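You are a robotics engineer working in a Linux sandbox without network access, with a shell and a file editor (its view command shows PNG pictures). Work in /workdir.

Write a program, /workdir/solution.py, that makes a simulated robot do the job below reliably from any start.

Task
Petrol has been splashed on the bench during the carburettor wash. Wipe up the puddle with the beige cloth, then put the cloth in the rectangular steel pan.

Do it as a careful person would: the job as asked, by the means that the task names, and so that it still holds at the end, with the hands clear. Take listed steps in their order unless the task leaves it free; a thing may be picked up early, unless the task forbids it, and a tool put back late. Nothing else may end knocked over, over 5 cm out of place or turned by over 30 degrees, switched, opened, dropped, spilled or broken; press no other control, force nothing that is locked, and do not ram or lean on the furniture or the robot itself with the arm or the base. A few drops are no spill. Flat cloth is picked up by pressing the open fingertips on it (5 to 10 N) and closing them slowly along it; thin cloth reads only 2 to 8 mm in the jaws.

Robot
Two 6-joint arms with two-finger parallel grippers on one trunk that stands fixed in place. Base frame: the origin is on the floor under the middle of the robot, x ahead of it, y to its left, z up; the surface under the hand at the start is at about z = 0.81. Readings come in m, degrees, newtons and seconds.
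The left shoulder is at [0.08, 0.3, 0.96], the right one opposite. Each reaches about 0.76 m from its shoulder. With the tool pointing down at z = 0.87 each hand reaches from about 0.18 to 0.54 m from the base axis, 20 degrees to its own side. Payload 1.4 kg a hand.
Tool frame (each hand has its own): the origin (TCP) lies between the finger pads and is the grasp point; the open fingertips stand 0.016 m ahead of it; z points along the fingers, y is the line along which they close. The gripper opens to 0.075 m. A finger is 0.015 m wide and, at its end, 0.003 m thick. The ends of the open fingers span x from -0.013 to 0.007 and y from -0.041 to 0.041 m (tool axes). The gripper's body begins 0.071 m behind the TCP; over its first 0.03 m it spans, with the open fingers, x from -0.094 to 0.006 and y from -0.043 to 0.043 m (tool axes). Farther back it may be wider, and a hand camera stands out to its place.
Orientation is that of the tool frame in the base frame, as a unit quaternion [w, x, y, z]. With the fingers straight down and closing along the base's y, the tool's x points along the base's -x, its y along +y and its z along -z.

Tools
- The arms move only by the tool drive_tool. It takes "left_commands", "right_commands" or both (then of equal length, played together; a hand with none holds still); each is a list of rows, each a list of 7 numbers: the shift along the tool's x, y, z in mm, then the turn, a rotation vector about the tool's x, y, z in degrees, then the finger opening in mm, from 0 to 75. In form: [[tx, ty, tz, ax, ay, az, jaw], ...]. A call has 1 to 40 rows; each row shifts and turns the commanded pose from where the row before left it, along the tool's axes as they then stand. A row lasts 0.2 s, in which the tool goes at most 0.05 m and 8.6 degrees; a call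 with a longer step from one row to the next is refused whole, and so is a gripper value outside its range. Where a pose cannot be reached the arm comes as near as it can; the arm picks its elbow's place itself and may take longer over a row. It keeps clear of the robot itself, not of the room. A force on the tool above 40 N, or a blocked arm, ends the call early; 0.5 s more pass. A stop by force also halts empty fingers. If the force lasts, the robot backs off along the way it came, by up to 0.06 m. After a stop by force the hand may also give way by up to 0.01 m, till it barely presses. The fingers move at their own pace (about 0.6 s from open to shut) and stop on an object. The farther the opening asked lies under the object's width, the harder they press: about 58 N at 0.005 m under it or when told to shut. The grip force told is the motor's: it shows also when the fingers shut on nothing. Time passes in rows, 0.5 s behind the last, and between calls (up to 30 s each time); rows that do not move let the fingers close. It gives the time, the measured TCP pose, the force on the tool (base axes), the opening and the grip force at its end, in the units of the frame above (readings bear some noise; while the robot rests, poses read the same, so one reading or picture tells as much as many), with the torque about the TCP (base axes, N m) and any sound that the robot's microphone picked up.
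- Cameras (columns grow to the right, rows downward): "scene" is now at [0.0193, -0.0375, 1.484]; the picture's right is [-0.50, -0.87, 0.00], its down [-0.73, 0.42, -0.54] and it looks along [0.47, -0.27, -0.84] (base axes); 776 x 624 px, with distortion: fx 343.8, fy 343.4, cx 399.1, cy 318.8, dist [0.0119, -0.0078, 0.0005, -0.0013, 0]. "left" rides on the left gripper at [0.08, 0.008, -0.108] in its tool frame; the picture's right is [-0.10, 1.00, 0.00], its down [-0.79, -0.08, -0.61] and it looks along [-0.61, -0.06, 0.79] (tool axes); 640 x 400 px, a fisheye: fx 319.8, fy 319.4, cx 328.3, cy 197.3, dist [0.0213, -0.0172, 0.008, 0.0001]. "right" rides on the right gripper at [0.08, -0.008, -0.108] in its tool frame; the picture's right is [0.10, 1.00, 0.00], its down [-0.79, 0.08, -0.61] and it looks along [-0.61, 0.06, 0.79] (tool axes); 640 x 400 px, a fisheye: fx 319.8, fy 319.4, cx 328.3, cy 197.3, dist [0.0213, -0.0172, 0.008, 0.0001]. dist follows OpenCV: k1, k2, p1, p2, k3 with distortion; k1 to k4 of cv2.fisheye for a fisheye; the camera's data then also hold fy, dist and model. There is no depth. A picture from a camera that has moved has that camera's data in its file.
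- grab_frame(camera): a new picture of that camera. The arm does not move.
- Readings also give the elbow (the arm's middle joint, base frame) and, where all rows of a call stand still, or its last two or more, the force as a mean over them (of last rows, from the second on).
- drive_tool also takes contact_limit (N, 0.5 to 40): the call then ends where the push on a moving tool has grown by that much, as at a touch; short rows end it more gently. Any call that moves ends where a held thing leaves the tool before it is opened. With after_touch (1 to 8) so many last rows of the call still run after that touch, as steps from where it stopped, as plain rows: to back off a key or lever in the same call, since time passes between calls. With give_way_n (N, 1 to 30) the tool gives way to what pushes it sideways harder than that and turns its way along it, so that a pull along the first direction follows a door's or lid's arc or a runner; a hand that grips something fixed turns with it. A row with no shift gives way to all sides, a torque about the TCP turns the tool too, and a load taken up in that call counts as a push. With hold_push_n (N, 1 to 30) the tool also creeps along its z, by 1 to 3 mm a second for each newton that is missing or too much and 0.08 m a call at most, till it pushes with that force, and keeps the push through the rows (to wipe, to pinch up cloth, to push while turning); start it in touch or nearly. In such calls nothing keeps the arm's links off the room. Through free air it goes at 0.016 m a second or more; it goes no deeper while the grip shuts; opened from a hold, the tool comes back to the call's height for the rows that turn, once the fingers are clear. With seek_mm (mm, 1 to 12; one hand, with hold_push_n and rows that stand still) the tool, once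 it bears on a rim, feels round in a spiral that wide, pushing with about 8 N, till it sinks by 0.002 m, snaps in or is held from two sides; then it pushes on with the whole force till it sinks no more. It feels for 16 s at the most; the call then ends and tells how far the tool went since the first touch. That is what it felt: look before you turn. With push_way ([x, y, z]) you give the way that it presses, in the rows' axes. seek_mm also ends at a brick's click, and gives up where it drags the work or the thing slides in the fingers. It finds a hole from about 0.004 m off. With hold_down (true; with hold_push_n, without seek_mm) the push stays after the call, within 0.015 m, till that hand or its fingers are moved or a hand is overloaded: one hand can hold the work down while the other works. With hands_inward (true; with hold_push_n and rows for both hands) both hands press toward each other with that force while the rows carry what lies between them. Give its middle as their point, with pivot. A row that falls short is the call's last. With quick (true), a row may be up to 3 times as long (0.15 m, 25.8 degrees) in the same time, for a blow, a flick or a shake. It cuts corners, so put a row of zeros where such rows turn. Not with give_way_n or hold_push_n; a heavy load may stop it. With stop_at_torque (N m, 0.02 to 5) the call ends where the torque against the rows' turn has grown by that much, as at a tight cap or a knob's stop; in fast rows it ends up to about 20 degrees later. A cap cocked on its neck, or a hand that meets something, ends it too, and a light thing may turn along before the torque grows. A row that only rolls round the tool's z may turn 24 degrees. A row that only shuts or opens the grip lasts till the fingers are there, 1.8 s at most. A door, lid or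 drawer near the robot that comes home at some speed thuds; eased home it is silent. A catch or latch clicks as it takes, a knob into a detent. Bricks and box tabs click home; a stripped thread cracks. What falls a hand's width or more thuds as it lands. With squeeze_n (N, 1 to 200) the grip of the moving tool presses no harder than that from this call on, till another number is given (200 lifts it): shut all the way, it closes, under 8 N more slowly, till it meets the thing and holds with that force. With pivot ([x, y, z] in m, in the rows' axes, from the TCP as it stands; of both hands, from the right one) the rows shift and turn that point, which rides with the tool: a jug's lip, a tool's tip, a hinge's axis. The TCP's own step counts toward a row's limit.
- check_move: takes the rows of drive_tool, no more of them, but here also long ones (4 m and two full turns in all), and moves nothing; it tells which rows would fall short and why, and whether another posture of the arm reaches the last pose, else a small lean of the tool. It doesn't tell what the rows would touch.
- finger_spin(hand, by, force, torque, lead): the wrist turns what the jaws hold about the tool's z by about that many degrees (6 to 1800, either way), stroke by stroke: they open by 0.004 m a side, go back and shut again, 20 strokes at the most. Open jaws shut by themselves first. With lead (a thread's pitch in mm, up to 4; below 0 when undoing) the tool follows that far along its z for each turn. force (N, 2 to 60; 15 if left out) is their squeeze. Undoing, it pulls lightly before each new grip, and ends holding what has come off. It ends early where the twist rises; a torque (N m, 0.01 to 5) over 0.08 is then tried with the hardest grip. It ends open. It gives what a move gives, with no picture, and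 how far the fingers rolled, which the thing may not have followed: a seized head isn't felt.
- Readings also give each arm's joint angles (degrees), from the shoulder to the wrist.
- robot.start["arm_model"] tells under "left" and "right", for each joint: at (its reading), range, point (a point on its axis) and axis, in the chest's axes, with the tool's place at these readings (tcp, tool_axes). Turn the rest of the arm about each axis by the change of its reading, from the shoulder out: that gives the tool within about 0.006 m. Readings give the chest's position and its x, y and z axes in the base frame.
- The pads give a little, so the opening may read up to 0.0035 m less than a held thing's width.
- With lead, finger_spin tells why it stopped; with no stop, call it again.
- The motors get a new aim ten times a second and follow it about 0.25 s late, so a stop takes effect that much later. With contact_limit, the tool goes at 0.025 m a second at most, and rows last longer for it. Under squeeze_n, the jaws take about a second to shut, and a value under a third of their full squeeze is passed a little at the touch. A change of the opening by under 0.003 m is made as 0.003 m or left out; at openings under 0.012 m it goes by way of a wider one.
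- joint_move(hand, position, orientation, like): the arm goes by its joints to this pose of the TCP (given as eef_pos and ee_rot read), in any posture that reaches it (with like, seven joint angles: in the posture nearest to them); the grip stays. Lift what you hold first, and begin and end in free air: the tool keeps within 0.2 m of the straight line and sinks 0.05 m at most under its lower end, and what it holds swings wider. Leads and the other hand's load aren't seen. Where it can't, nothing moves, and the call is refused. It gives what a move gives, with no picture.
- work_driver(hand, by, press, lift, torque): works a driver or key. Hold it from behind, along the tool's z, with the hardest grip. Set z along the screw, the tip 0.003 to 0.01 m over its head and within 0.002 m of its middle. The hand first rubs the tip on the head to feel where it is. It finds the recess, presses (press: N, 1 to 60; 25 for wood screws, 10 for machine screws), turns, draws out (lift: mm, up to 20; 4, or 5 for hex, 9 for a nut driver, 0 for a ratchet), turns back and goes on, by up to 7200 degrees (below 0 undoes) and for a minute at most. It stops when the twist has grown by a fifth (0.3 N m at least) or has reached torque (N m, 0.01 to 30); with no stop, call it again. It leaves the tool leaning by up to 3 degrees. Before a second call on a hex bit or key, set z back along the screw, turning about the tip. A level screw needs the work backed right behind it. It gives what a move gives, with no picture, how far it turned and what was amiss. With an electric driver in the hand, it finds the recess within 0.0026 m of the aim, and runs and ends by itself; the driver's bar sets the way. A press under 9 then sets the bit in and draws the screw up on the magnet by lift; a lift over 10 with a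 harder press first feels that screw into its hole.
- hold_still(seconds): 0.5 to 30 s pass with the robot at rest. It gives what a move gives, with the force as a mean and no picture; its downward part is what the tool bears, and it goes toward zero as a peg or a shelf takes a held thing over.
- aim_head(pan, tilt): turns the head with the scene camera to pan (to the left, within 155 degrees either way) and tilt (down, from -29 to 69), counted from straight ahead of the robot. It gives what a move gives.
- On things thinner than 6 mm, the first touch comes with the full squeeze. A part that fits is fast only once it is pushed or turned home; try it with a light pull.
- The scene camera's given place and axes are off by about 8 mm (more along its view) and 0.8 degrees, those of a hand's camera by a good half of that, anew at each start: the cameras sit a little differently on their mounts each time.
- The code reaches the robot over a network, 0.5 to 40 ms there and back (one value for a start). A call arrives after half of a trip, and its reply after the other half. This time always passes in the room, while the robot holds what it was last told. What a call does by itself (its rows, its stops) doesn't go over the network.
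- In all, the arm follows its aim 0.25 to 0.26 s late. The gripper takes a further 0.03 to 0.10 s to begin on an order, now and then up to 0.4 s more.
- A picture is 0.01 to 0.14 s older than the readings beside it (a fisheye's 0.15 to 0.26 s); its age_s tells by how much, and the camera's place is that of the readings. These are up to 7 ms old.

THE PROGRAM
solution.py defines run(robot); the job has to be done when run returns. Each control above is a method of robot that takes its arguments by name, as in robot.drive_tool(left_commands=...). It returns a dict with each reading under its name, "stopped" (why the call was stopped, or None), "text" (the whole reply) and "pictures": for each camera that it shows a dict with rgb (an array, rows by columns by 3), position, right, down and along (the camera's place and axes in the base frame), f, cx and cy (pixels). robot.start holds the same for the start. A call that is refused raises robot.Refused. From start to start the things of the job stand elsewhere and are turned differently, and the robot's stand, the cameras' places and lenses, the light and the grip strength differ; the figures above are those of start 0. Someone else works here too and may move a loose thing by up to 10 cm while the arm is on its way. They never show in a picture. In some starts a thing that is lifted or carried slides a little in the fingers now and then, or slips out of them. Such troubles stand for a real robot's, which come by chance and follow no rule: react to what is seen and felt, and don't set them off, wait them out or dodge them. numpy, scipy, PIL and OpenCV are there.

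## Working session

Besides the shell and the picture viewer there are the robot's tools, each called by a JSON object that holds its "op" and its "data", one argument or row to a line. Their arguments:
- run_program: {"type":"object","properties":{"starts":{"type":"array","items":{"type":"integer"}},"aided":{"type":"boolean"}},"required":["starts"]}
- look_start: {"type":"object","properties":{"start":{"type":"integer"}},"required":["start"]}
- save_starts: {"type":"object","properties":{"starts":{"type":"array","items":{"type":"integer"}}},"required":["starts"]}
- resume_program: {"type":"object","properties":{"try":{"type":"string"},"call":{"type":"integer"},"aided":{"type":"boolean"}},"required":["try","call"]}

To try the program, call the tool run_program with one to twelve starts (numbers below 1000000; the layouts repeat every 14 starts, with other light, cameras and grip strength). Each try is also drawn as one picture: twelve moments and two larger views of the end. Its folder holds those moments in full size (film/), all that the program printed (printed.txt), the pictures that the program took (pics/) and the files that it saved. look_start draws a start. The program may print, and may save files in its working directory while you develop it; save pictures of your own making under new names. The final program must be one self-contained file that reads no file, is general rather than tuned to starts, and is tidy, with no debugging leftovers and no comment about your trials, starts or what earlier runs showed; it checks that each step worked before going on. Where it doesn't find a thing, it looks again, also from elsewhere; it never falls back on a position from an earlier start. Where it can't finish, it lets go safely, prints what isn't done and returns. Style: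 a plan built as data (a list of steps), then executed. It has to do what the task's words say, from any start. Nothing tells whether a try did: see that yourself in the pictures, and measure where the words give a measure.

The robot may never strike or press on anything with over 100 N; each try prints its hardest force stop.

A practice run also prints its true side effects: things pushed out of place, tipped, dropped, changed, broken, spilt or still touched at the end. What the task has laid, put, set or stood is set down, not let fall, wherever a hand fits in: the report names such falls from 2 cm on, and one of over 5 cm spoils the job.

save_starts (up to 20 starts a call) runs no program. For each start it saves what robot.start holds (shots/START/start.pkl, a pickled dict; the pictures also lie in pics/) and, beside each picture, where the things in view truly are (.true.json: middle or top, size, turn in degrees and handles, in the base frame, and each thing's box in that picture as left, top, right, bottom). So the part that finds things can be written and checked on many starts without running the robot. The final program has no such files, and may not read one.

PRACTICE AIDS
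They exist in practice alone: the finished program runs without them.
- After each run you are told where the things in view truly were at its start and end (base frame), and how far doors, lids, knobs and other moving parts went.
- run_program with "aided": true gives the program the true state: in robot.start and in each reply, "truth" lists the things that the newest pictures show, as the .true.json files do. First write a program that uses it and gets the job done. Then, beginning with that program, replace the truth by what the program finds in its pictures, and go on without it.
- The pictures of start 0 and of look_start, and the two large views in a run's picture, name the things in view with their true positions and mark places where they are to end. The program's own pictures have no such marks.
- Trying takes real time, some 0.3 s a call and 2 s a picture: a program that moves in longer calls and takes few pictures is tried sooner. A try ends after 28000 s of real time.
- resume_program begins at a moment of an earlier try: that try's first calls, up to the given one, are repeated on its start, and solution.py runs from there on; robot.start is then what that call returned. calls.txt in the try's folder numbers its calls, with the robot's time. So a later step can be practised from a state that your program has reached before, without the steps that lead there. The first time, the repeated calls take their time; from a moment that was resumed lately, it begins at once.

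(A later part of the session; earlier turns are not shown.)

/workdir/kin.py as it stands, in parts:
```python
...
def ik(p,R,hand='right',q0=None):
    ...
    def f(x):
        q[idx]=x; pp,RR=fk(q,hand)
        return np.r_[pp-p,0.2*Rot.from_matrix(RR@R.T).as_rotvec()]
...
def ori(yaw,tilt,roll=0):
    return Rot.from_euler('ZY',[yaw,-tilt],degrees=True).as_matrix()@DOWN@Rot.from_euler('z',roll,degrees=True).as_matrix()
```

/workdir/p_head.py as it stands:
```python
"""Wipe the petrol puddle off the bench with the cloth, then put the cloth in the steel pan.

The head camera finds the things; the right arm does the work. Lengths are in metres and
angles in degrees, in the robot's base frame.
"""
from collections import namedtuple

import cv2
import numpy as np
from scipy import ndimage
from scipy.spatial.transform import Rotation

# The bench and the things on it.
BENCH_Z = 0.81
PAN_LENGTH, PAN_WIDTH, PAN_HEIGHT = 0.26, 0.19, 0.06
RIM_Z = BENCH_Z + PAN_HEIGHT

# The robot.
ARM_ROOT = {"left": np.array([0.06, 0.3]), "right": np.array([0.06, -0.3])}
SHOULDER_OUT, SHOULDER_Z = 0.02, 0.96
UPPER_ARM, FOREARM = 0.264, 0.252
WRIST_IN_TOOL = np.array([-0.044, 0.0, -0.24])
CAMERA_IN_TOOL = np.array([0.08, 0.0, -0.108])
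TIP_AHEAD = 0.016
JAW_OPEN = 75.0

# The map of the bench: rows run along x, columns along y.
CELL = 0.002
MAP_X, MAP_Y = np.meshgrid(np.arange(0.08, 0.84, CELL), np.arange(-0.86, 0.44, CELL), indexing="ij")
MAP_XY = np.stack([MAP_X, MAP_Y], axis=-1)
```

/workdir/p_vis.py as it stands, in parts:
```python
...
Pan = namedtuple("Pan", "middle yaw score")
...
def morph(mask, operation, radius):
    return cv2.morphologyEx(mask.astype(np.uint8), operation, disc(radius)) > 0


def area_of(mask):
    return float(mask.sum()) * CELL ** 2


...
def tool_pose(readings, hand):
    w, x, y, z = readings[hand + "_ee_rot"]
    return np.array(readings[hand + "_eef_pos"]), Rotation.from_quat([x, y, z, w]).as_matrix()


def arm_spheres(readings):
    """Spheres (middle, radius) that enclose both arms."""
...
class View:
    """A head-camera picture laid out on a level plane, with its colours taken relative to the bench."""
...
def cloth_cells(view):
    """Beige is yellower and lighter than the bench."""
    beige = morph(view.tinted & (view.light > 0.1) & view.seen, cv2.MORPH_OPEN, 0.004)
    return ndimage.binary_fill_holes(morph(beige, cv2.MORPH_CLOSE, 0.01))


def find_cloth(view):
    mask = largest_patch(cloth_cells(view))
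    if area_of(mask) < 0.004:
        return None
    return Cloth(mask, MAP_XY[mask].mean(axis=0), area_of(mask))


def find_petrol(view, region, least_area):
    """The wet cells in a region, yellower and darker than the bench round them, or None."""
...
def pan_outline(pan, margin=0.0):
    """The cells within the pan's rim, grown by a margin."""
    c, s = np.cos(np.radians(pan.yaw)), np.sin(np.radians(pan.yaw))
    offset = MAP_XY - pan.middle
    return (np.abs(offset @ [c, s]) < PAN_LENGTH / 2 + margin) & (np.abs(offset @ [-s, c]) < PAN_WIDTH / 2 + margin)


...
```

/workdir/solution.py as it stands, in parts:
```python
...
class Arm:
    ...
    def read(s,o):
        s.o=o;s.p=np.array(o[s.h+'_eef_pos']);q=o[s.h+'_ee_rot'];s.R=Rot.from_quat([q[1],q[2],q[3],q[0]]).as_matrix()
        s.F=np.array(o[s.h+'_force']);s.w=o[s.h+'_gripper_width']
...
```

View /workdir/viz/a.png

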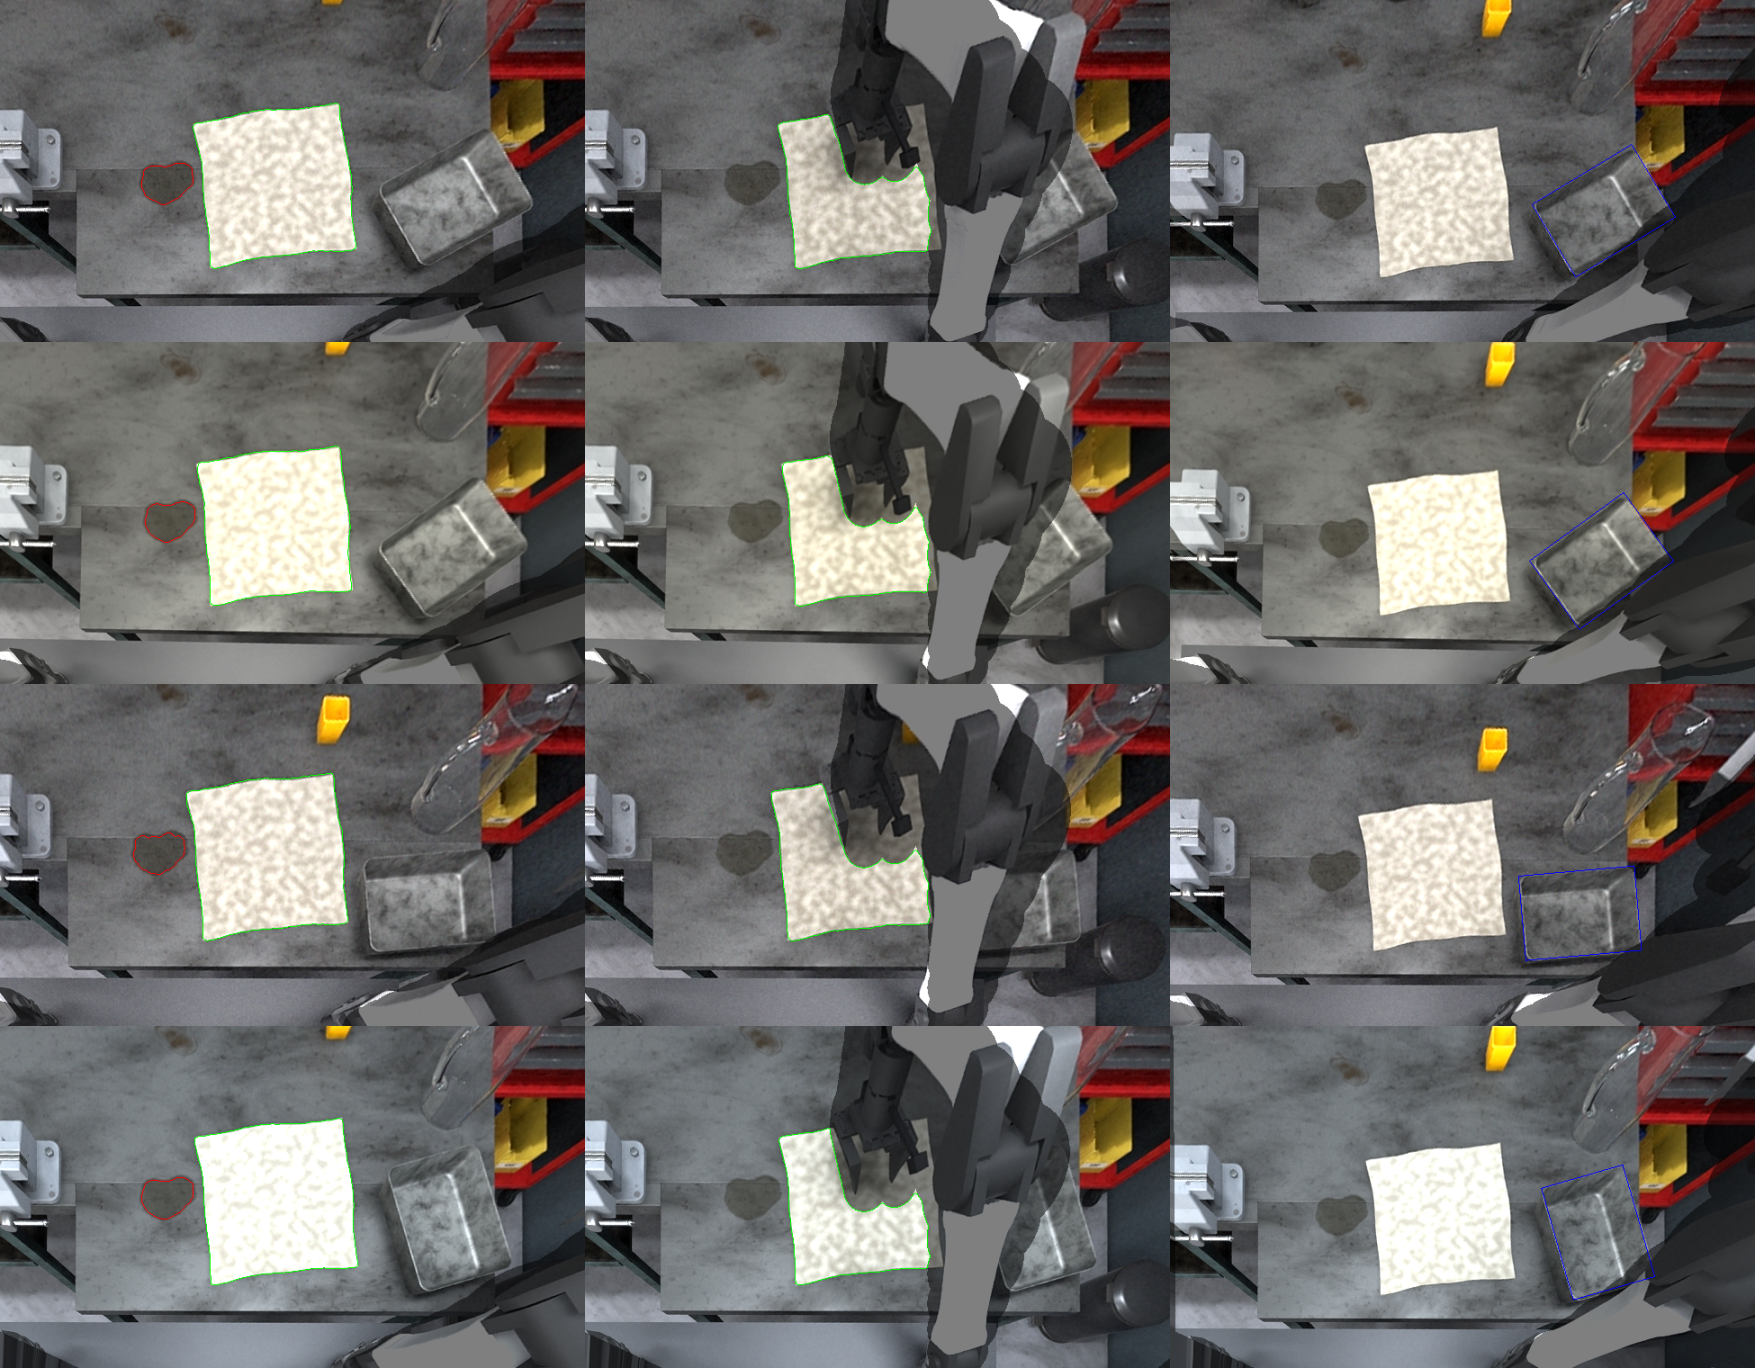

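```bash
cd /workdir; cat > p_mot.py <<'E'

# ---------------------------------------------------------------- moving

class Setback(Exception):
    """A step didn't work out; the plan goes on from the first step that isn't done."""


def polar(point, hand="right"):
    """A point's bearing and distance from an arm's root."""
    x, y = np.asarray(point)[:2] - ARM_ROOT[hand]
    return np.degrees(np.arctan2(y, x)), np.hypot(x, y)


def from_polar(bearing, distance, hand="right"):
    return ARM_ROOT[hand] + distance * np.array([np.cos(np.radians(bearing)), np.sin(np.radians(bearing))])


def tool_axes(bearing, tilt, roll):
    """Fingers down, tilted away from the shoulder along the bearing, then rolled about themselves."""
    return Rotation.from_euler("ZYZ", [bearing, 180.0 - tilt, roll], degrees=True).as_matrix()


def least_tilt(distance, z, roll):
    """The smallest tilt at which neither the elbow nor the wrist is at the end of its range."""
    for tilt in range(80):
        wrist = np.array([distance, 0.0, z - SHOULDER_Z]) + tool_axes(0.0, tilt, roll) @ WRIST_IN_TOOL
        out = np.hypot(wrist[0], wrist[1]) - SHOULDER_OUT
        span = np.hypot(out, wrist[2])
        if span < UPPER_ARM + FOREARM - 0.016:
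            bend = np.arccos(np.clip((span ** 2 + FOREARM ** 2 - UPPER_ARM ** 2) / (2 * span * FOREARM), -1, 1))
            if np.degrees(np.arctan2(out, wrist[2]) + bend) + tilt > 83.0:
                return float(tilt)
    return 80.0


class Arm:
    """Drives one arm to places in the base frame and keeps track of its commanded pose."""

    def __init__(self, robot, hand, readings):
        self.robot, self.hand, self.readings = robot, hand, readings
        self.aim, self.aim_axes = tool_pose(readings, hand)
        self.roll, self.lean = 0.0, 0.0
        self.jaw = JAW_OPEN if self.opening > 0.03 else 0.0

    @property
    def position(self):
        return np.array(self.readings[self.hand + "_eef_pos"])

    @property
    def opening(self):
        return self.readings[self.hand + "_gripper_width"]

    def drive(self, rows, **options):
        """Play rows; return why they were stopped, or None."""
        stopped = None
        for first in range(0, len(rows), 40):
            reply = self.robot.drive_tool(**{self.hand + "_commands": rows[first:first + 40]}, **options)
            self.readings.update(reply)
            stopped = reply["stopped"]
            if stopped:
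                break
        position, axes = tool_pose(self.readings, self.hand)
        if stopped or np.linalg.norm(position - self.aim) > 0.018:
            self.aim = position
        if Rotation.from_matrix(axes.T @ self.aim_axes).magnitude() > np.radians(8.0):
            self.aim_axes = axes
        return stopped

    def rows_to(self, position, axes, step):
        """Rows that take the commanded pose straight to a new one."""
        shift = position - self.aim
        turn = Rotation.from_matrix(self.aim_axes.T @ axes).as_rotvec()
        count = int(np.ceil(max(np.linalg.norm(shift) / (1.4 * step), np.degrees(np.linalg.norm(turn)) / 8.0, 1)))
        rows = []
        for _ in range(count):
            row = [*(1000 * shift @ self.aim_axes / count), *np.degrees(turn / count), self.jaw]
            rows.append([float(value) for value in row])
            self.aim_axes = self.aim_axes @ Rotation.from_rotvec(turn / count).as_matrix()
        self.aim = position
        return rows

    def follow(self, points, roll=None, lean=None, step=0.03, **options):
        """Swing round the shoulder through (x, y, z) points, tilting by `lean` or as reach demands."""
        roll, lean = self.roll if roll is None else roll, self.lean if lean is None else lean
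        rows = []
        for point in points:
            old = np.array([*polar(self.aim, self.hand), self.aim[2], self.roll, self.lean])
            new = np.array([*polar(point, self.hand), point[2], roll, lean])
            count = int(np.ceil(max(np.linalg.norm(point - self.aim) / step, np.abs(new - old)[[0, 3, 4]].max() / 6, 1)))
            for bearing, distance, z, self.roll, self.lean in np.linspace(old, new, count + 1)[1:]:
                tilt = max(self.lean, least_tilt(distance, z, self.roll))
                rows += self.rows_to(np.append(from_polar(bearing, distance, self.hand), z),
                                     tool_axes(bearing, tilt, self.roll), step)
        return self.drive(rows, **options)

    def move(self, xy, z, within=0.03, **how):
        """Go to a place through free air, and make sure that the hand got there."""
        goal = np.append(xy, z)
        for _ in range(3):
            stopped = self.follow([goal], **how)
            if stopped:
                raise Setback(stopped)
            if np.linalg.norm(self.position - goal) < within:
                return
            self.aim = self.position
        if np.linalg.norm(self.position - goal) > 0.04:
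            raise Setback("the hand fell short of its place")

    def rise(self, z):
        """Lift straight up to a height, taking back any push first."""
        if self.position[2] < z - 0.03:
            self.aim = self.position
            self.drive(self.rows_to(self.aim + [0.0, 0.0, 0.06], self.aim_axes, 0.015))
        if self.position[2] < z - 0.03:
            self.move(self.position[:2], z)

    def touch_down(self, z, force):
        """Sink straight toward a height till the hand meets something."""
        axes = self.aim_axes
        stopped = self.drive(self.rows_to(np.append(self.aim[:2], z), axes, 0.004), contact_limit=force)
        return stopped

    def push(self, force):
        """Options that keep the hand pushing straight down."""
        return {"hold_push_n": force, "push_way": [float(value) for value in -self.aim_axes[2]]}

    def set_jaw(self, openings, **options):
        """One still row for each opening, in mm."""
        self.jaw = float(openings[-1])
        return self.drive([[0.0] * 6 + [float(opening)] for opening in openings], **options)

E
cat > p_job.py <<'E'

# ---------------------------------------------------------------- the job

HEAD_AIMS = [(-25.0, 60.0), (-50.0, 55.0), (0.0, 62.0)]
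# Places for the right hand, as bearing and distance from the arm's root.
EMPTY_LOOKOUTS = [(-68.0, 0.29), (-30.0, 0.25), (50.0, 0.36)]
LADEN_LOOKOUTS = [(15.0, 0.34), (-5.0, 0.32), (45.0, 0.40)]
LEFT_REST = (35.0, 0.2)
CLEAR_Z = 1.08
REACHABLE = (np.linalg.norm(MAP_XY - ARM_ROOT["right"], axis=-1) < 0.7) & (MAP_X > 0.2) & (MAP_Y > -0.72)


def roll_along(pan, point):
    """The roll that sets the hand's long side along the pan's."""
    return (polar(point)[0] - pan.yaw + 90.0) % 180.0 - 90.0


def grasp_point(cloth, pan):
    """The spot nearest the cloth's middle that is well on the cloth and clear of the pan's walls."""
    allowed = REACHABLE & (pan_outline(pan, -0.06) | ~pan_outline(pan, 0.06))
    depth = ndimage.distance_transform_edt(cloth.mask) * CELL * allowed
    if depth.max() < 0.006:
        raise Setback("no part of the cloth can be gripped")
    spots = MAP_XY[depth >= min(0.035, 0.7 * depth.max())]
    return spots[np.argmin(np.linalg.norm(spots - cloth.middle, axis=1))]


def wiping_path(wet):
    """To and fro along y, in lanes that cover the wet cells, with a run-in from the dry bench."""
    (near, right), (far, left) = MAP_XY[wet].min(axis=0), MAP_XY[wet].max(axis=0)
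    lanes = max(3, int(np.ceil((far - near) / 0.035)))
    ends = [right - 0.025, left + 0.015]
    path = []
    for lane, x in enumerate(near + (far - near) * (np.arange(lanes) + 0.5) / lanes):
        path += [np.array([x, y]) for y in (ends[::-1] if lane % 2 else ends)]
    path[0] = path[0] - [0.0, 0.07]
    return [from_polar(bearing, min(distance, 0.67)) for bearing, distance in map(polar, path)]


class Job:
    """What is known of the job so far, and the actions that make up its steps."""

    def __init__(self, robot):
        self.robot = robot
        self.readings = dict(robot.start)
        self.left, self.arm = (Arm(robot, hand, self.readings) for hand in ("left", "right"))
        self.head = None
        self.puddle = self.wet = self.pan = None
        self.hang = 0.25
        self.parked = self.gripped = self.dry = self.stowed = False

    # Looking.

    def look(self):
        """Take a picture; return a function that lays it out at a given height."""
        camera = self.robot.grab_frame(camera="scene")["pictures"]["scene"]
        spheres = arm_spheres(self.readings)
        return lambda height: View(camera, spheres, height)

    def search(self, what, find):
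        """Look from one place after another till `find` makes something of a picture."""
        height = self.carry_height() if self.holding() else CLEAR_Z
        self.arm.rise(CLEAR_Z)
        for lookout in LADEN_LOOKOUTS if self.holding() else EMPTY_LOOKOUTS:
            self.arm.move(from_polar(*lookout), height, lean=15.0, roll=self.arm.roll if self.holding() else 0.0)
            for aim in HEAD_AIMS:
                if aim != self.head:
                    self.readings.update(self.robot.aim_head(pan=aim[0], tilt=aim[1]))
                    self.head = aim
                found = find(self.look())
                if found is not None:
                    return found
        raise Setback(f"{what} is not to be seen")

    def spot_pan(self, view):
        """The pan near where it was last seen, or else anywhere in reach, or None."""
        if self.pan is not None:
            pan = find_pan(view, self.pan.middle, 0.13)
            if pan.score > (0.4 if np.linalg.norm(pan.middle - self.pan.middle) < 0.015 else 0.62):
                return pan
        pan = find_pan(view, from_polar(0.0, 0.34), 0.36)
        return pan if pan.score > 0.66 and polar(pan.middle)[1] < 0.6 else None

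    def spot_cloth_and_pan(self, picture):
        pan = self.spot_pan(picture(RIM_Z))
        cloth = find_cloth(picture(BENCH_Z))
        if cloth is not None and cloth.area < FLAT_AREA:
            cloth = find_cloth(picture(BENCH_Z + 0.025))
        return None if cloth is None or pan is None else (cloth, pan)

    # The state of the hand.

    def holding(self):
        return self.gripped and self.arm.opening > 0.001

    def need_cloth(self):
        if not self.holding():
            raise Setback("the cloth has slipped out of the fingers")

    def carry_height(self):
        return float(np.clip(RIM_Z + self.hang + 0.03, CLEAR_Z, 1.26))

    # The steps.

    def park_left_arm(self):
        self.left.rise(0.99)
        self.left.move(from_polar(*LEFT_REST, "left"), 1.0)
        self.parked = True

    def find_puddle(self):
        def spot(picture):
            self.pan = self.spot_pan(picture(RIM_Z)) or self.pan
            if self.pan is None:
                return None
            return find_petrol(picture(BENCH_Z), REACHABLE & ~pan_outline(self.pan, 0.04), 0.001)

        self.puddle = self.wet = self.search("the puddle or the pan", spot)

    def pick_up_cloth(self):
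        self.gripped = False
        cloth, self.pan = self.search("the cloth or the pan", self.spot_cloth_and_pan)
        flat = cloth.area >= FLAT_AREA
        point = grasp_point(cloth, self.pan)
        in_pan = np.linalg.norm(point - self.pan.middle) < PAN_WIDTH / 2
        self.arm.jaw = JAW_OPEN
        self.arm.move(point, CLEAR_Z, roll=roll_along(self.pan, point) if in_pan else 0.0, lean=0.0 if flat else 8.0)
        self.arm.move(point, BENCH_Z + (0.05 if flat else 0.11), within=0.012)
        view = self.look()(BENCH_Z if flat else BENCH_Z + 0.025)
        changed = morph((cloth_cells(view) ^ cloth.mask) & view.seen, cv2.MORPH_OPEN, 0.008)
        if area_of(changed & morph(cloth.mask, cv2.MORPH_DILATE, 0.12)) > 0.004:
            raise Setback("the cloth has been moved")
        self.press_down(PINCH_FORCE)
        self.arm.set_jaw([66, 57, 48, 40, 32, 24, 16, 8, 0, 0], **self.arm.push(PINCH_FORCE))
        self.gripped = True
        self.hang = np.linalg.norm(MAP_XY[cloth.mask] - point, axis=1).max() + 0.015 if flat else 0.36
        if self.holding():
            self.arm.rise(CLEAR_Z)
        if not self.holding():
            raise Setback("the fingers didn't get the cloth")

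    def press_down(self, force):
        """Bring the fingertips down on what lies on the bench, and press."""
        self.arm.touch_down(BENCH_Z, 5.0)
        for _ in range(4):
            before = self.arm.position[2]
            self.arm.set_jaw([self.arm.jaw] * 4, **self.arm.push(force))
            if before - self.arm.position[2] < 0.004:
                break
        if self.arm.position[2] > BENCH_Z + TIP_AHEAD + 0.04:
            raise Setback("the hand came down on something above the bench")

    def wipe(self):
        path = wiping_path(self.wet)
        lean = max(least_tilt(polar(point)[1], BENCH_Z + TIP_AHEAD, WIPE_ROLL) for point in path)
        self.arm.rise(CLEAR_Z)
        self.arm.move(from_polar(*LADEN_LOOKOUTS[0]), self.carry_height(), roll=WIPE_ROLL, lean=lean)
        self.need_cloth()
        self.arm.move(path[0], BENCH_Z + 0.06)
        self.press_down(WIPE_FORCE)
        self.need_cloth()
        self.arm.aim = self.arm.position
        z = self.arm.aim[2]
        self.arm.follow([np.append(point, z) for point in path[1:]], step=0.018, **self.arm.push(WIPE_FORCE))
        self.arm.rise(BENCH_Z + 0.1)
        self.arm.move(from_polar(*LADEN_LOOKOUTS[2]), CLEAR_Z)
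        self.check_bench()

    def check_bench(self):
        def spot(picture):
            view = picture(BENCH_Z)
            shown = view.seen & ~cloth_cells(view)
            if area_of(self.puddle & shown) < 0.95 * area_of(self.puddle):
                return None
            return [find_petrol(view, morph(self.puddle, cv2.MORPH_DILATE, 0.08), 0.0001)]

        self.need_cloth()
        [wet] = self.search("the wiped place", spot)
        if wet is not None:
            self.wet = wet
            raise Setback(f"{1e4 * area_of(wet):.0f} square cm are still wet")
        self.dry = True

    def pan_has_stayed(self):
        """Look at the pan again from where the hand is, and note where it stands."""
        old, new = self.pan, self.spot_pan(self.look()(RIM_Z))
        if new is None:
            self.pan = self.search("the pan", lambda picture: self.spot_pan(picture(RIM_Z)))
            return False
        self.pan = new
        return np.linalg.norm(new.middle - old.middle) < 0.012 and abs((new.yaw - old.yaw + 90) % 180 - 90) < 12

    def put_cloth_in_pan(self):
        self.arm.rise(self.carry_height())
        for _ in range(4):
            self.arm.move(self.pan.middle, self.carry_height(), within=0.012, lean=8.0,
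                          roll=roll_along(self.pan, self.pan.middle))
            self.need_cloth()
            if self.pan_has_stayed():
                break
        else:
            raise Setback("the pan is not where it was seen")
        self.arm.move(self.pan.middle, RIM_Z + 0.06, step=0.02)
        if not self.pan_has_stayed():
            raise Setback("the pan has been moved")
        self.set_cloth_down()
        self.check_pan()

    def set_cloth_down(self):
        self.arm.touch_down(BENCH_Z + TIP_AHEAD + 0.015, 8.0)
        if self.arm.position[2] > RIM_Z + 0.01:
            self.press_down(3.0)
        self.arm.set_jaw([45.0, 45.0])
        self.gripped = False
        self.arm.rise(CLEAR_Z)

    def check_pan(self):
        def spot(picture):
            view = picture(RIM_Z)
            pan, cloth = self.spot_pan(view), find_cloth(view)
            return None if pan is None or cloth is None else (cloth, pan)

        cloth, self.pan = self.search("the cloth or the pan", spot)
        outside = area_of(cloth.mask & ~pan_outline(self.pan, 0.01))
        if outside > 0.0008:
            raise Setback(f"{1e4 * outside:.0f} square cm of the cloth lie outside the pan")
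        self.stowed = True

    def let_go(self):
        """Leave the cloth lying and the hand clear."""
        self.arm.rise(CLEAR_Z)
        if self.holding():
            spot = from_polar(*LADEN_LOOKOUTS[0])
            self.arm.move(spot, self.carry_height(), roll=0.0, lean=0.0)
            self.arm.move(spot, RIM_Z + 0.06)
            self.set_cloth_down()


# ---------------------------------------------------------------- the plan

Step = namedtuple("Step", "name action is_done tries essential")

PLAN = [
    Step("move the left arm out of the way", Job.park_left_arm, lambda job: job.parked, 2, False),
    Step("find the puddle", Job.find_puddle, lambda job: job.puddle is not None, 2, True),
    Step("pick up the cloth", Job.pick_up_cloth, lambda job: job.holding() or job.stowed, 10, True),
    Step("wipe up the puddle", Job.wipe, lambda job: job.dry, 6, False),
    Step("put the cloth in the pan", Job.put_cloth_in_pan, lambda job: job.stowed, 6, True),
]


def run(robot):
    job = Job(robot)
    tries = {step.name: 0 for step in PLAN}
    while True:
        step = next((step for step in PLAN
                     if not step.is_done(job) and (step.essential or tries[step.name] < step.tries)), None)
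        if step is None or tries[step.name] >= step.tries:
            break
        tries[step.name] += 1
        try:
            step.action(job)
        except (Setback, robot.Refused) as why:
            print(f"{step.name}: {why}")
    left_over = [step.name for step in PLAN[1:] if not step.is_done(job)]
    if left_over:
        try:
            job.let_go()
        except (Setback, robot.Refused) as why:
            print(f"let go: {why}")
        print("Not done: " + "; ".join(left_over))
    else:
        print("Done: the puddle is wiped up and the cloth lies in the pan.")
E
python3 - <<'E'
s=open('/workdir/p_head.py').read()
s=s.replace("RIM_Z = BENCH_Z + PAN_HEIGHT\n","RIM_Z = BENCH_Z + PAN_HEIGHT\nFLAT_AREA = 0.075  # a cloth that covers less is crumpled\n")
s=s.replace("JAW_OPEN = 75.0\n","JAW_OPEN = 75.0\nPINCH_FORCE, WIPE_FORCE = 7.0, 5.0\nWIPE_ROLL = 90.0  # keeps the hand's camera off the bench when the hand tilts\n")
open('/workdir/p_head.py','w').write(s)
E
cat > p_dev.py <<'E'


# ---- development logging
import pickle as _pk, time as _tm
_run = run
class _Log:
    def __init__(s, robot):
        s.r = robot; s.start = robot.start; s.Refused = robot.Refused; s.last = dict(robot.start); s.pics = []; s.f = open('log.txt', 'w'); s.n = 0
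    def note(s, *a): print(*a, file=s.f, flush=True)
    def drive_tool(s, **k):
        import inspect
        who = '<'.join(f.function for f in inspect.stack()[2:5])
        t = _tm.time(); o = s.r.drive_tool(**k); s.last.update(o); s.n += 1
        h = 'left' if 'left_commands' in k else 'right'
        opt = {a: b for a, b in k.items() if 'commands' not in a and a != 'push_way'}
        s.note(f"{s.n} t={o['time']} {who} {h[0]} n={len(k[h+'_commands'])} {opt or ''} p={o[h+'_eef_pos']} F={o[h+'_force']} w={o[h+'_gripper_width']} q={o[h+'_joint angles']} {(o['stopped'] or '')[:150]} ({_tm.time()-t:.0f}s)")
        extra = [l for l in o['text'].split('\n') if not l.startswith(('left', 'right', 'time', 'chest', 'head', 'stopped'))]
        if extra: s.note('    ', extra)
        return o
    def aim_head(s, **k):
        o = s.r.aim_head(**k); s.last.update(o); s.n += 1; s.note(s.n, 'head', k); return o
    def grab_frame(s, **k):
        import inspect
        who = '<'.join(f.function for f in inspect.stack()[2:4])
        o = s.r.grab_frame(**k); s.n += 1; s.note(s.n, 'picture', len(s.pics), who)
        s.pics.append({**s.last, **o, 'who': who}); _pk.dump(s.pics, open('pics.pkl', 'wb')); return o
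def run(robot):
    global find_pan
    L = _Log(robot); _fp = find_pan
    def find_pan(*a):
        p = _fp(*a); L.note('     pan', p.middle.round(3), p.yaw, round(p.score, 2)); return p
    _run(L)
E
cat > build.sh <<'E'
#!/bin/sh
cd /workdir; cat p_head.py p_vis.py p_mot.py p_job.py "$@" > solution.py; python3 -c "import ast;ast.parse(open('solution.py').read())"
E
chmod +x build.sh; ./build.sh p_dev.py
python3 - <<'E'
import sys; sys.path.insert(0,'/workdir')
from solution import *
import kin
np.set_printoptions(precision=1,suppress=True)
print(np.abs(tool_axes(20,30,40)-kin.ori(20,30,40)).max())
for b,d,z,roll in [(19,.40,.826,0),(19,.5,.826,0),(19,.42,1.08,0),(45,.62,.826,90),(45,.67,.826,90),(45,.62,.91,90),(15,.34,1.15,90),(-40,.39,1.15,-80),(-40,.3,1.15,60),(-40,.39,1.26,-80),(-40,.49,1.26,0),(-68,.29,1.08,0),(-30,.25,1.08,0)]:
    t=least_tilt(d,z,roll); q,e=kin.ik(np.append(from_polar(b,d),z),tool_axes(b,t,roll)); print(b,d,z,roll,t,q,round(e,4))
from scipy.spatial.transform import Rotation
print(tool_axes(-40,0,roll_along(Pan(np.array([.36,-.55]),20,0),from_polar(-40,.4)))[:,0].round(2)*10, np.cos(np.radians(20)),np.sin(np.radians(20)))
E
```

```text
1.1102230246251565e-16
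19 0.4 0.826 0 0.0 [19.  44.6  0.  78.1 57.3 90.  -0. ] 0.0
19 0.5 0.826 0 9.0 [19.  62.4  0.  44.2 64.5 90.  -0. ] 0.0
19 0.42 1.08 0 24.0 [19.  27.6  0.  46.8 81.6 90.  -0. ] 0.0
45 0.62 0.826 90 27.0 [40.4 66.4  0.  43.3 43.5 87.9 85.9] 0.0
45 0.67 0.826 90 41.0 [40.5 69.   0.  45.6 24.5 87.1 86.6] 0.0
45 0.62 0.91 90 32.0 [40.3 57.5  0.  43.6 47.  87.5 86. ] 0.0
15 0.34 1.15 90 27.0 [ 5.6  1.1  0.  68.8 83.4 85.7 81.6] 0.0
-40 0.39 1.15 -80 29.0 [-32.2  12.7   0.   55.6  83.   93.8 -73.2] 0.0
-40 0.3 1.15 60 29.0 [-49.1  -4.    0.   71.9  83.4  85.6  52. ] 0.0
-40 0.39 1.26 -80 50.0 [-30.8   8.9   0.   42.5  79.   97.  -74.1] 0.0
-40 0.49 1.26 0 70.0 [-40.   16.    0.   45.5  48.5  90.   -0. ] 0.0
-68 0.29 1.08 0 17.0 [-68.    2.1   0.   78.6  82.3  90.   -0. ] 0.0
-30 0.25 1.08 0 17.0 [-30.   -6.4   0.   86.8  82.7  90.   -0. ] 0.0
[-9.4 -3.4 -0. ] 0.9396926207859084 0.3420201433256687
```

{"op": "run_program", "data": {
  "starts": [0,2,4,3]
}}

```text
start 0: the program ran to its end; ended at 93 s after 48 calls; force stops 0; side effects: none; picture: runs/007_start0/film.png
truly, at the start (base frame, m): microfibre cloth middle [0.441, -0.171, 0.813], its own corners [[0.254, -0.026, 0.816], [0.296, -0.347, 0.813], [0.617, -0.31, 0.817], [0.575, 0.01, 0.813]], 100% lying open; steel drain pan middle [0.379, -0.521, 0.84], turned -61.0 degrees; vice screw bar middle [0.367, 0.385, 0.856], turned to 0.0 degrees (shut 0.0, open 200.0); vice jaw middle [0.442, 0.385, 0.88], slid to 0.0 (shut 0.0, open 0.08); water jug middle [0.699, -0.52, 0.915], turned 110.0 degrees
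truly, at the end (base frame, m): microfibre cloth middle [0.359, -0.516, 0.839], its own corners [[0.296, -0.506, 0.821], [0.309, -0.504, 0.817], [0.374, -0.593, 0.817], [0.433, -0.617, 0.817]], 22% lying open; steel drain pan middle [0.379, -0.521, 0.84], turned -61.0 degrees; vice screw bar middle [0.367, 0.385, 0.856], turned to 0.0 degrees (shut 0.0, open 200.0); vice jaw middle [0.442, 0.385, 0.88], slid to 0.0 (shut 0.0, open 0.08)
truly, parts that move: vice screw bar turns from 0 (shut) to 200 (open) degrees: 0 at the start, 0 to 0 on the way, 0 at the end; vice jaw slides from 0 (shut) to 80 (open) mm: 0 at the start, 0 to 0 on the way, 0 at the end; choke lever turns from 0 (shut) to 60 (open) degrees: 0 at the start, 0 to 0 on the way, 0 at the end
put the cloth in the pan: the pan has been moved
Done: the puddle is wiped up and the cloth lies in the pan.

start 2: the program ran to its end; ended at 96 s after 50 calls; force stops 0; side effects: none; picture: runs/007_start2/film.png
truly, at the start (base frame, m): microfibre cloth middle [0.441, -0.121, 0.813], its own corners [[0.254, 0.024, 0.816], [0.296, -0.297, 0.813], [0.617, -0.26, 0.817], [0.575, 0.06, 0.813]], 100% lying open; steel drain pan middle [0.383, -0.46, 0.84], turned 145.0 degrees; vice screw bar middle [0.367, 0.435, 0.856], turned to 0.0 degrees (shut 0.0, open 200.0); vice jaw middle [0.442, 0.435, 0.88], slid to 0.0 (shut 0.0, open 0.08); water jug middle [0.758, -0.47, 0.915], turned 110.0 degrees
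truly, at the end (base frame, m): microfibre cloth middle [0.375, -0.459, 0.841], its own corners [[0.348, -0.461, 0.816], [0.321, -0.454, 0.823], [0.413, -0.531, 0.822], [0.432, -0.493, 0.823]], 19% lying open; steel drain pan middle [0.383, -0.46, 0.84], turned 146.0 degrees; vice screw bar middle [0.367, 0.435, 0.856], turned to 0.0 degrees (shut 0.0, open 200.0); vice jaw middle [0.442, 0.435, 0.88], slid to 0.0 (shut 0.0, open 0.08)
truly, parts that move: vice screw bar turns from 0 (shut) to 200 (open) degrees: 0 at the start, 0 to 0 on the way, 0 at the end; vice jaw slides from 0 (shut) to 80 (open) mm: 0 at the start, 0 to 0 on the way, 0 at the end; choke lever turns from 0 (shut) to 60 (open) degrees: 0 at the start, 0 to 0 on the way, 0 at the end
put the cloth in the pan: the pan has been moved
Done: the puddle is wiped up and the cloth lies in the pan.

start 4: the program ran to its end; ended at 154 s after 84 calls; force stops 0; side effects: none; picture: runs/007_start4/film.png
truly, at the start (base frame, m): microfibre cloth middle [0.441, -0.171, 0.813], its own corners [[0.254, -0.026, 0.816], [0.296, -0.347, 0.813], [0.617, -0.31, 0.817], [0.575, 0.01, 0.813]], 100% lying open; steel drain pan middle [0.293, -0.527, 0.84], turned 80.0 degrees; vice screw bar middle [0.367, 0.385, 0.856], turned to 0.0 degrees (shut 0.0, open 200.0); vice jaw middle [0.442, 0.385, 0.88], slid to 0.0 (shut 0.0, open 0.08); water jug middle [0.545, -0.52, 0.915], turned 110.0 degrees; yellow fuse tub middle [0.714, -0.3, 0.835], turned -90.0 degrees
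truly, at the end (base frame, m): microfibre cloth middle [0.384, -0.219, 0.837], its own corners [[0.337, -0.227, 0.818], [0.345, -0.216, 0.812], [0.41, -0.194, 0.812], [0.43, -0.199, 0.815]], 19% lying open; steel drain pan middle [0.293, -0.527, 0.84], turned 80.0 degrees; vice screw bar middle [0.367, 0.385, 0.856], turned to 0.0 degrees (shut 0.0, open 200.0); vice jaw middle [0.442, 0.385, 0.88], slid to 0.0 (shut 0.0, open 0.08); water jug middle [0.545, -0.52, 0.915], turned 110.0 degrees; yellow fuse tub middle [0.714, -0.3, 0.835], turned -90.0 degrees
truly, parts that move: vice screw bar turns from 0 (shut) to 200 (open) degrees: 0 at the start, 0 to 0 on the way, 0 at the end; vice jaw slides from 0 (shut) to 80 (open) mm: 0 at the start, 0 to 0 on the way, 0 at the end; choke lever turns from 0 (shut) to 60 (open) degrees: 0 at the start, 0 to 0 on the way, 0 at the end
put the cloth in the pan: the pan has been moved
put the cloth in the pan: the pan has been moved
put the cloth in the pan: the pan has been moved
put the cloth in the pan: the pan has been moved
put the cloth in the pan: the pan has been moved
put the cloth in the pan: the pan has been moved
Not done: put the cloth in the pan

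start 3: the program ran to its end; ended at 89 s after 42 calls; force stops 0; side effects: none; picture: runs/007_start3/film.png
truly, at the start (base frame, m): microfibre cloth middle [0.441, -0.171, 0.813], its own corners [[0.254, -0.026, 0.816], [0.296, -0.347, 0.813], [0.617, -0.31, 0.817], [0.575, 0.01, 0.813]], 100% lying open; steel drain pan middle [0.382, -0.535, 0.84], turned 178.0 degrees; vice screw bar middle [0.367, 0.385, 0.856], turned to 0.0 degrees (shut 0.0, open 200.0); vice jaw middle [0.442, 0.385, 0.88], slid to 0.0 (shut 0.0, open 0.08); water jug middle [0.744, -0.52, 0.915], turned 110.0 degrees
truly, at the end (base frame, m): microfibre cloth middle [0.395, -0.567, 0.838], its own corners [[0.371, -0.566, 0.816], [0.294, -0.611, 0.817], [0.459, -0.552, 0.817], [0.462, -0.563, 0.817]], 21% lying open; steel drain pan middle [0.382, -0.535, 0.84], turned 178.0 degrees; vice screw bar middle [0.367, 0.385, 0.856], turned to 0.0 degrees (shut 0.0, open 200.0); vice jaw middle [0.442, 0.385, 0.88], slid to 0.0 (shut 0.0, open 0.08)
truly, parts that move: vice screw bar turns from 0 (shut) to 200 (open) degrees: 0 at the start, 0 to 0 on the way, 0 at the end; vice jaw slides from 0 (shut) to 80 (open) mm: 0 at the start, 0 to 0 on the way, 0 at the end; choke lever turns from 0 (shut) to 60 (open) degrees: 0 at the start, 0 to 0 on the way, 0 at the end
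Done: the puddle is wiped up and the cloth lies in the pan.
```

```bash
cd /workdir; cut -c1-230 runs/007_start0/log.txt; grep -A1 -E "picture" runs/007_start4/log.txt | grep -E "pan " | head -30
```

```text
1 t=1.2 rise<park_left_arm<run l n=3  p=[0.3011, 0.3025, 0.9445] F=[0.3, 0.7, -3.7] w=0.0751 q=[-0.3, 4.7, 0.0, 108.0, 68.6, 90.3, -0.3]  (1s)
2 t=2.1 follow<move<rise l n=2  p=[0.3006, 0.3029, 0.9857] F=[-1.2, 0.4, -3.3] w=0.0751 q=[-0.5, 3.3, 0.0, 100.0, 77.3, 90.2, -0.1]  (1s)
3 t=3.8 follow<move<park_left_arm l n=6  p=[0.2246, 0.415, 0.9985] F=[4.9, 1.5, 3.8] w=0.0751 q=[-34.9, -6.0, 0.0, 106.0, 79.9, 90.2, 0.4]  (1s)
4 t=5.0 rise<search<find_puddle r n=3  p=[0.3965, -0.2969, 0.9389] F=[0.1, 0.4, -1.6] w=0.0751 q=[0.4, 25.2, 0.0, 83.2, 72.4, 89.6, -0.3]  (1s)
5 t=6.5 follow<move<rise r n=5  p=[0.3977, -0.2964, 1.0749] F=[-4.8, -1.0, -4.9] w=0.0751 q=[0.6, 12.9, 0.0, 67.4, 82.9, 90.0, -0.1]  (1s)
6 t=9.4 follow<move<search r n=12  p=[0.1721, -0.5708, 1.08] F=[1.2, -2.7, 1.9] w=0.0751 q=[-67.3, 2.8, 0.0, 77.8, 82.4, 90.3, 0.2]  (3s)
7 head {'pan': -25.0, 'tilt': 60.0}
8 picture 0 search<find_puddle
     pan [ 0.37  -0.528] 119.0 0.95
9 t=12.8 follow<move<search r n=1  p=[0.1716, -0.5702, 1.0797] F=[1.3, -3.6, 2.9] w=0.0751 q=[-67.3, 2.7, 0.0, 78.0, 82.4, 90.4, 0.2]  (2s)
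10 picture 1 search<pick_up_cloth
     pan [ 0.37  -0.528] 119.0 0.94
11 t=17.1 follow<move<pick_up_cloth r n=16  p=[0.4284, -0.1743, 1.0811] F=[-4.0, -1.9, -3.1] w=0.0751 q=[18.8, 22.2, 0.0, 54.0, 82.5, 90.1, 0.3]  (3s)
12 t=19.2 follow<move<pick_up_cloth r n=8  p=[0.4323, -0.1729, 0.8651] F=[1.4, 1.0, 3.1] w=0.0751 q=[18.9, 39.6, 0.0, 77.3, 62.2, 90.1, 0.1]  (2s)
13 picture 2 pick_up_cloth<run
14 t=21.9 touch_down<press_down<pick_up_cloth r n=9 {'contact_limit': 5.0} p=[0.4307, -0.1737, 0.8326] F=[2.6, 1.7, 1.2] w=0.0751 q=[18.8, 41.9, 0.0, 81.1, 56.7, 90.1, 0.1] stopped in row 9 (right hand): the force on the tool chan
15 t=23.3 set_jaw<press_down<pick_up_cloth r n=4 {'hold_push_n': 7.0} p=[0.4312, -0.1728, 0.8286] F=[1.7, -0.4, 5.2] w=0.0751 q=[18.9, 42.0, 0.0, 81.9, 55.4, 90.1, 0.1]  (7s)
16 t=24.6 set_jaw<press_down<pick_up_cloth r n=4 {'hold_push_n': 7.0} p=[0.4312, -0.1727, 0.8281] F=[4.4, 1.2, 8.7] w=0.0751 q=[18.9, 42.0, 0.0, 82.0, 55.3, 90.1, 0.1]  (9s)
17 t=33.9 set_jaw<pick_up_cloth<run r n=10 {'hold_push_n': 7.0} p=[0.4318, -0.1723, 0.8275] F=[0.0, -0.9, 9.5] w=0.0064 q=[19.0, 41.9, 0.0, 82.3, 54.8, 90.1, 0.1]  (64s)
18 t=35.0 rise<pick_up_cloth<run r n=3  p=[0.4254, -0.1753, 0.8564] F=[-0.3, 0.4, -1.8] w=0.0061 q=[18.9, 40.5, 0.0, 78.1, 62.6, 90.1, 0.0]  (6s)
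19 t=37.2 follow<move<rise r n=8  p=[0.4288, -0.1747, 1.0784] F=[-0.5, -0.7, -2.5] w=0.0061 q=[18.8, 24.5, 0.0, 51.0, 85.2, 90.0, 0.0]  (9s)
20 t=40.7 follow<move<wipe r n=15  p=[0.394, -0.2093, 1.1549] F=[4.2, 0.1, 3.3] w=0.0058 q=[6.1, 4.0, 0.0, 64.0, 85.8, 86.1, 81.0]  (16s)
21 t=43.4 follow<move<wipe r n=11  p=[0.4057, -0.0811, 0.8855] F=[1.6, 0.2, 3.0] w=0.0058 q=[25.1, 15.4, 0.0, 113.6, 28.1, 87.3, 83.2]  (13s)
22 t=45.8 touch_down<press_down<wipe r n=11 {'contact_limit': 5.0} p=[0.4165, -0.075, 0.8613] F=[1.3, 0.7, 0.8] w=0.0058 q=[25.1, 18.7, 0.0, 116.8, 18.7, 87.0, 83.2] stopped in row 8 (right hand): the force on the tool changed by 
23 t=47.1 set_jaw<press_down<wipe r n=4 {'hold_push_n': 5.0} p=[0.4183, -0.0745, 0.8586] F=[-0.5, 0.7, 4.3] w=0.0058 q=[25.1, 19.1, 0.0, 117.3, 17.1, 87.0, 83.2]  (10s)
24 t=54.7 follow<wipe<run r n=35 {'hold_push_n': 5.0} p=[0.4847, 0.1444, 0.8456] F=[2.5, -0.6, 6.7] w=0.0058 q=[42.2, 57.1, 0.0, 58.6, 32.3, 89.9, 85.8]  (65s)
25 t=55.9 rise<wipe<run r n=3  p=[0.4687, 0.1414, 0.867] F=[-8.7, -8.6, -1.5] w=0.0058 q=[42.9, 58.3, 0.0, 48.9, 46.6, 89.7, 85.8]  (9s)
26 t=56.6 follow<move<rise r n=2  p=[0.4701, 0.1479, 0.8911] F=[-5.0, -5.1, 0.6] w=0.0058 q=[42.8, 70.4, 0.0, 19.0, 67.0, 87.9, 85.1]  (5s)
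27 t=59.1 follow<move<wipe r n=10  p=[0.3662, 0.001, 1.0798] F=[4.3, 3.5, 3.8] w=0.0058 q=[37.9, 27.5, 0.0, 48.7, 87.6, 87.9, 82.1]  (13s)
28 t=59.9 follow<move<search r n=8  p=[0.3664, -0.0106, 1.0776] F=[4.5, 3.6, 2.2] w=0.0058 q=[36.6, 26.1, 0.0, 51.2, 87.5, 87.9, 81.9]  (3s)
29 t=62.0 follow<move<search r n=8  p=[0.3861, -0.2144, 1.1492] F=[1.8, 1.5, 1.2] w=0.0058 q=[5.2, 0.5, 0.0, 69.6, 83.3, 85.8, 81.4]  (9s)
30 picture 3 search<check_bench
31 t=64.9 follow<move<put_cloth_in_pan r n=11  p=[0.3638, -0.5268, 1.1486] F=[-4.3, 5.3, -9.7] w=0.0058 q=[-40.6, 14.5, 0.0, 50.9, 82.0, 86.8, 22.1]  (11s)
32 picture 4 pan_has_stayed<put_cloth_in_pan
     pan [ 0.368 -0.524] 120.0 0.79
33 t=68.4 follow<move<put_cloth_in_pan r n=12  p=[0.3645, -0.525, 0.9302] F=[3.3, -3.0, 2.0] w=0.0058 q=[-39.5, 25.8, 0.0, 83.4, 63.0, 88.6, 21.6]  (15s)
34 picture 5 pan_has_stayed<put_cloth_in_pan
     pan [ 0.359 -0.509] 120.0 0.53
     pan [ 0.302 -0.3  ] 0.0 0.62
35 t=71.3 rise<search<pan_has_stayed r n=3  p=[0.3627, -0.5236, 0.9862] F=[-2.7, 1.0, -2.7] w=0.0058 q=[-39.5, 25.9, 0.0, 70.6, 76.1, 88.6, 21.7]  (9s)
36 t=72.5 follow<move<rise r n=3  p=[0.3617, -0.5236, 1.0722] F=[-3.7, 3.7, -5.7] w=0.0058 q=[-39.7, 19.3, 0.0, 60.3, 81.8, 88.4, 21.8]  (4s)
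37 t=75.2 follow<move<search r n=11  p=[0.3886, -0.2139, 1.1462] F=[-0.3, -1.1, -2.7] w=0.0058 q=[10.9, 7.1, 0.0, 59.6, 83.2, 87.9, 22.1]  (11s)
38 picture 6 search<pan_has_stayed
     pan [ 0.369 -0.519] 119.0 0.58
39 t=78.4 follow<move<put_cloth_in_pan r n=11  p=[0.3663, -0.5172, 1.1482] F=[-0.8, 1.1, -1.7] w=0.0058 q=[-39.1, 13.2, 0.0, 52.7, 81.4, 87.3, 22.5]  (14s)
40 picture 7 pan_has_stayed<put_cloth_in_pan
     pan [ 0.368 -0.524] 120.0 0.77
41 t=81.8 follow<move<put_cloth_in_pan r n=12  p=[0.3677, -0.5242, 0.9287] F=[0.0, 0.3, 0.0] w=0.0058 q=[-39.2, 25.9, 0.0, 83.6, 62.3, 88.8, 22.7]  (14s)
42 picture 8 pan_has_stayed<put_cloth_in_pan
     pan [ 0.37  -0.523] 120.0 0.55
43 t=86.6 touch_down<set_cloth_down<put_cloth_in_pan r n=16 {'contact_limit': 8.0} p=[0.3718, -0.5259, 0.8627] F=[-0.2, -1.1, 2.8] w=0.0058 q=[-39.0, 28.5, 0.0, 95.2, 46.4, 88.7, 22.8] stopped in row 16 (right hand): the force on 
44 t=87.7 set_jaw<set_cloth_down<put_cloth_in_pan r n=2  p=[0.372, -0.5261, 0.8628] F=[-2.5, 1.1, 2.0] w=0.0447 q=[-39.0, 28.5, 0.0, 95.2, 46.4, 88.7, 22.8]  (10s)
45 t=88.8 rise<set_cloth_down<put_cloth_in_pan r n=3  p=[0.3692, -0.5235, 0.9106] F=[-0.3, -0.2, -2.2] w=0.0447 q=[-39.0, 26.3, 0.0, 87.2, 58.0, 88.7, 22.9]  (7s)
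46 t=90.6 follow<move<rise r n=6  p=[0.3624, -0.5207, 1.0691] F=[-3.3, 4.5, -5.7] w=0.0447 q=[-39.5, 16.4, 0.0, 65.3, 77.9, 88.2, 22.5]  (4s)
47 t=92.5 follow<move<search r n=7  p=[0.1636, -0.5686, 1.0688] F=[3.2, -6.1, 4.9] w=0.0447 q=[-69.9, -0.3, 0.0, 83.9, 78.4, 87.9, -1.4]  (1s)
48 picture 9 search<check_pan
     pan [ 0.368 -0.529] 119.0 0.71
     pan [ 0.294 -0.52 ] 80.0 0.84
     pan [ 0.295 -0.518] 80.0 0.84
31 t=65.0 follow<move<put_cloth_in_pan r n=11  p=[0.2898, -0.5205, 1.1473] F=[-2.3, 3.2, -6.3] w=0.0043 q=[-52.1, 0.8, 0.0, 67.5, 83.6, 85.4, 48.5]  (15s)
     pan [ 0.291 -0.517] 78.0 0.68
     pan [ 0.322 -0.488] 170.0 0.49
     pan [ 0.295 -0.518] 81.0 0.59
     pan [ 0.291 -0.517] 79.0 0.65
     pan [ 0.322 -0.488] 169.0 0.49
     pan [ 0.295 -0.518] 80.0 0.58
     pan [ 0.291 -0.517] 79.0 0.64
     pan [ 0.324 -0.488] 170.0 0.47
     pan [ 0.295 -0.518] 80.0 0.59
     pan [ 0.291 -0.517] 79.0 0.66
     pan [ 0.324 -0.488] 170.0 0.51
     pan [ 0.295 -0.518] 80.0 0.6
     pan [ 0.291 -0.517] 79.0 0.66
     pan [ 0.324 -0.487] 171.0 0.48
     pan [ 0.294 -0.517] 80.0 0.59
     pan [ 0.291 -0.517] 79.0 0.68
     pan [ 0.32  -0.486] 167.0 0.49
     pan [ 0.295 -0.517] 80.0 0.6
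```

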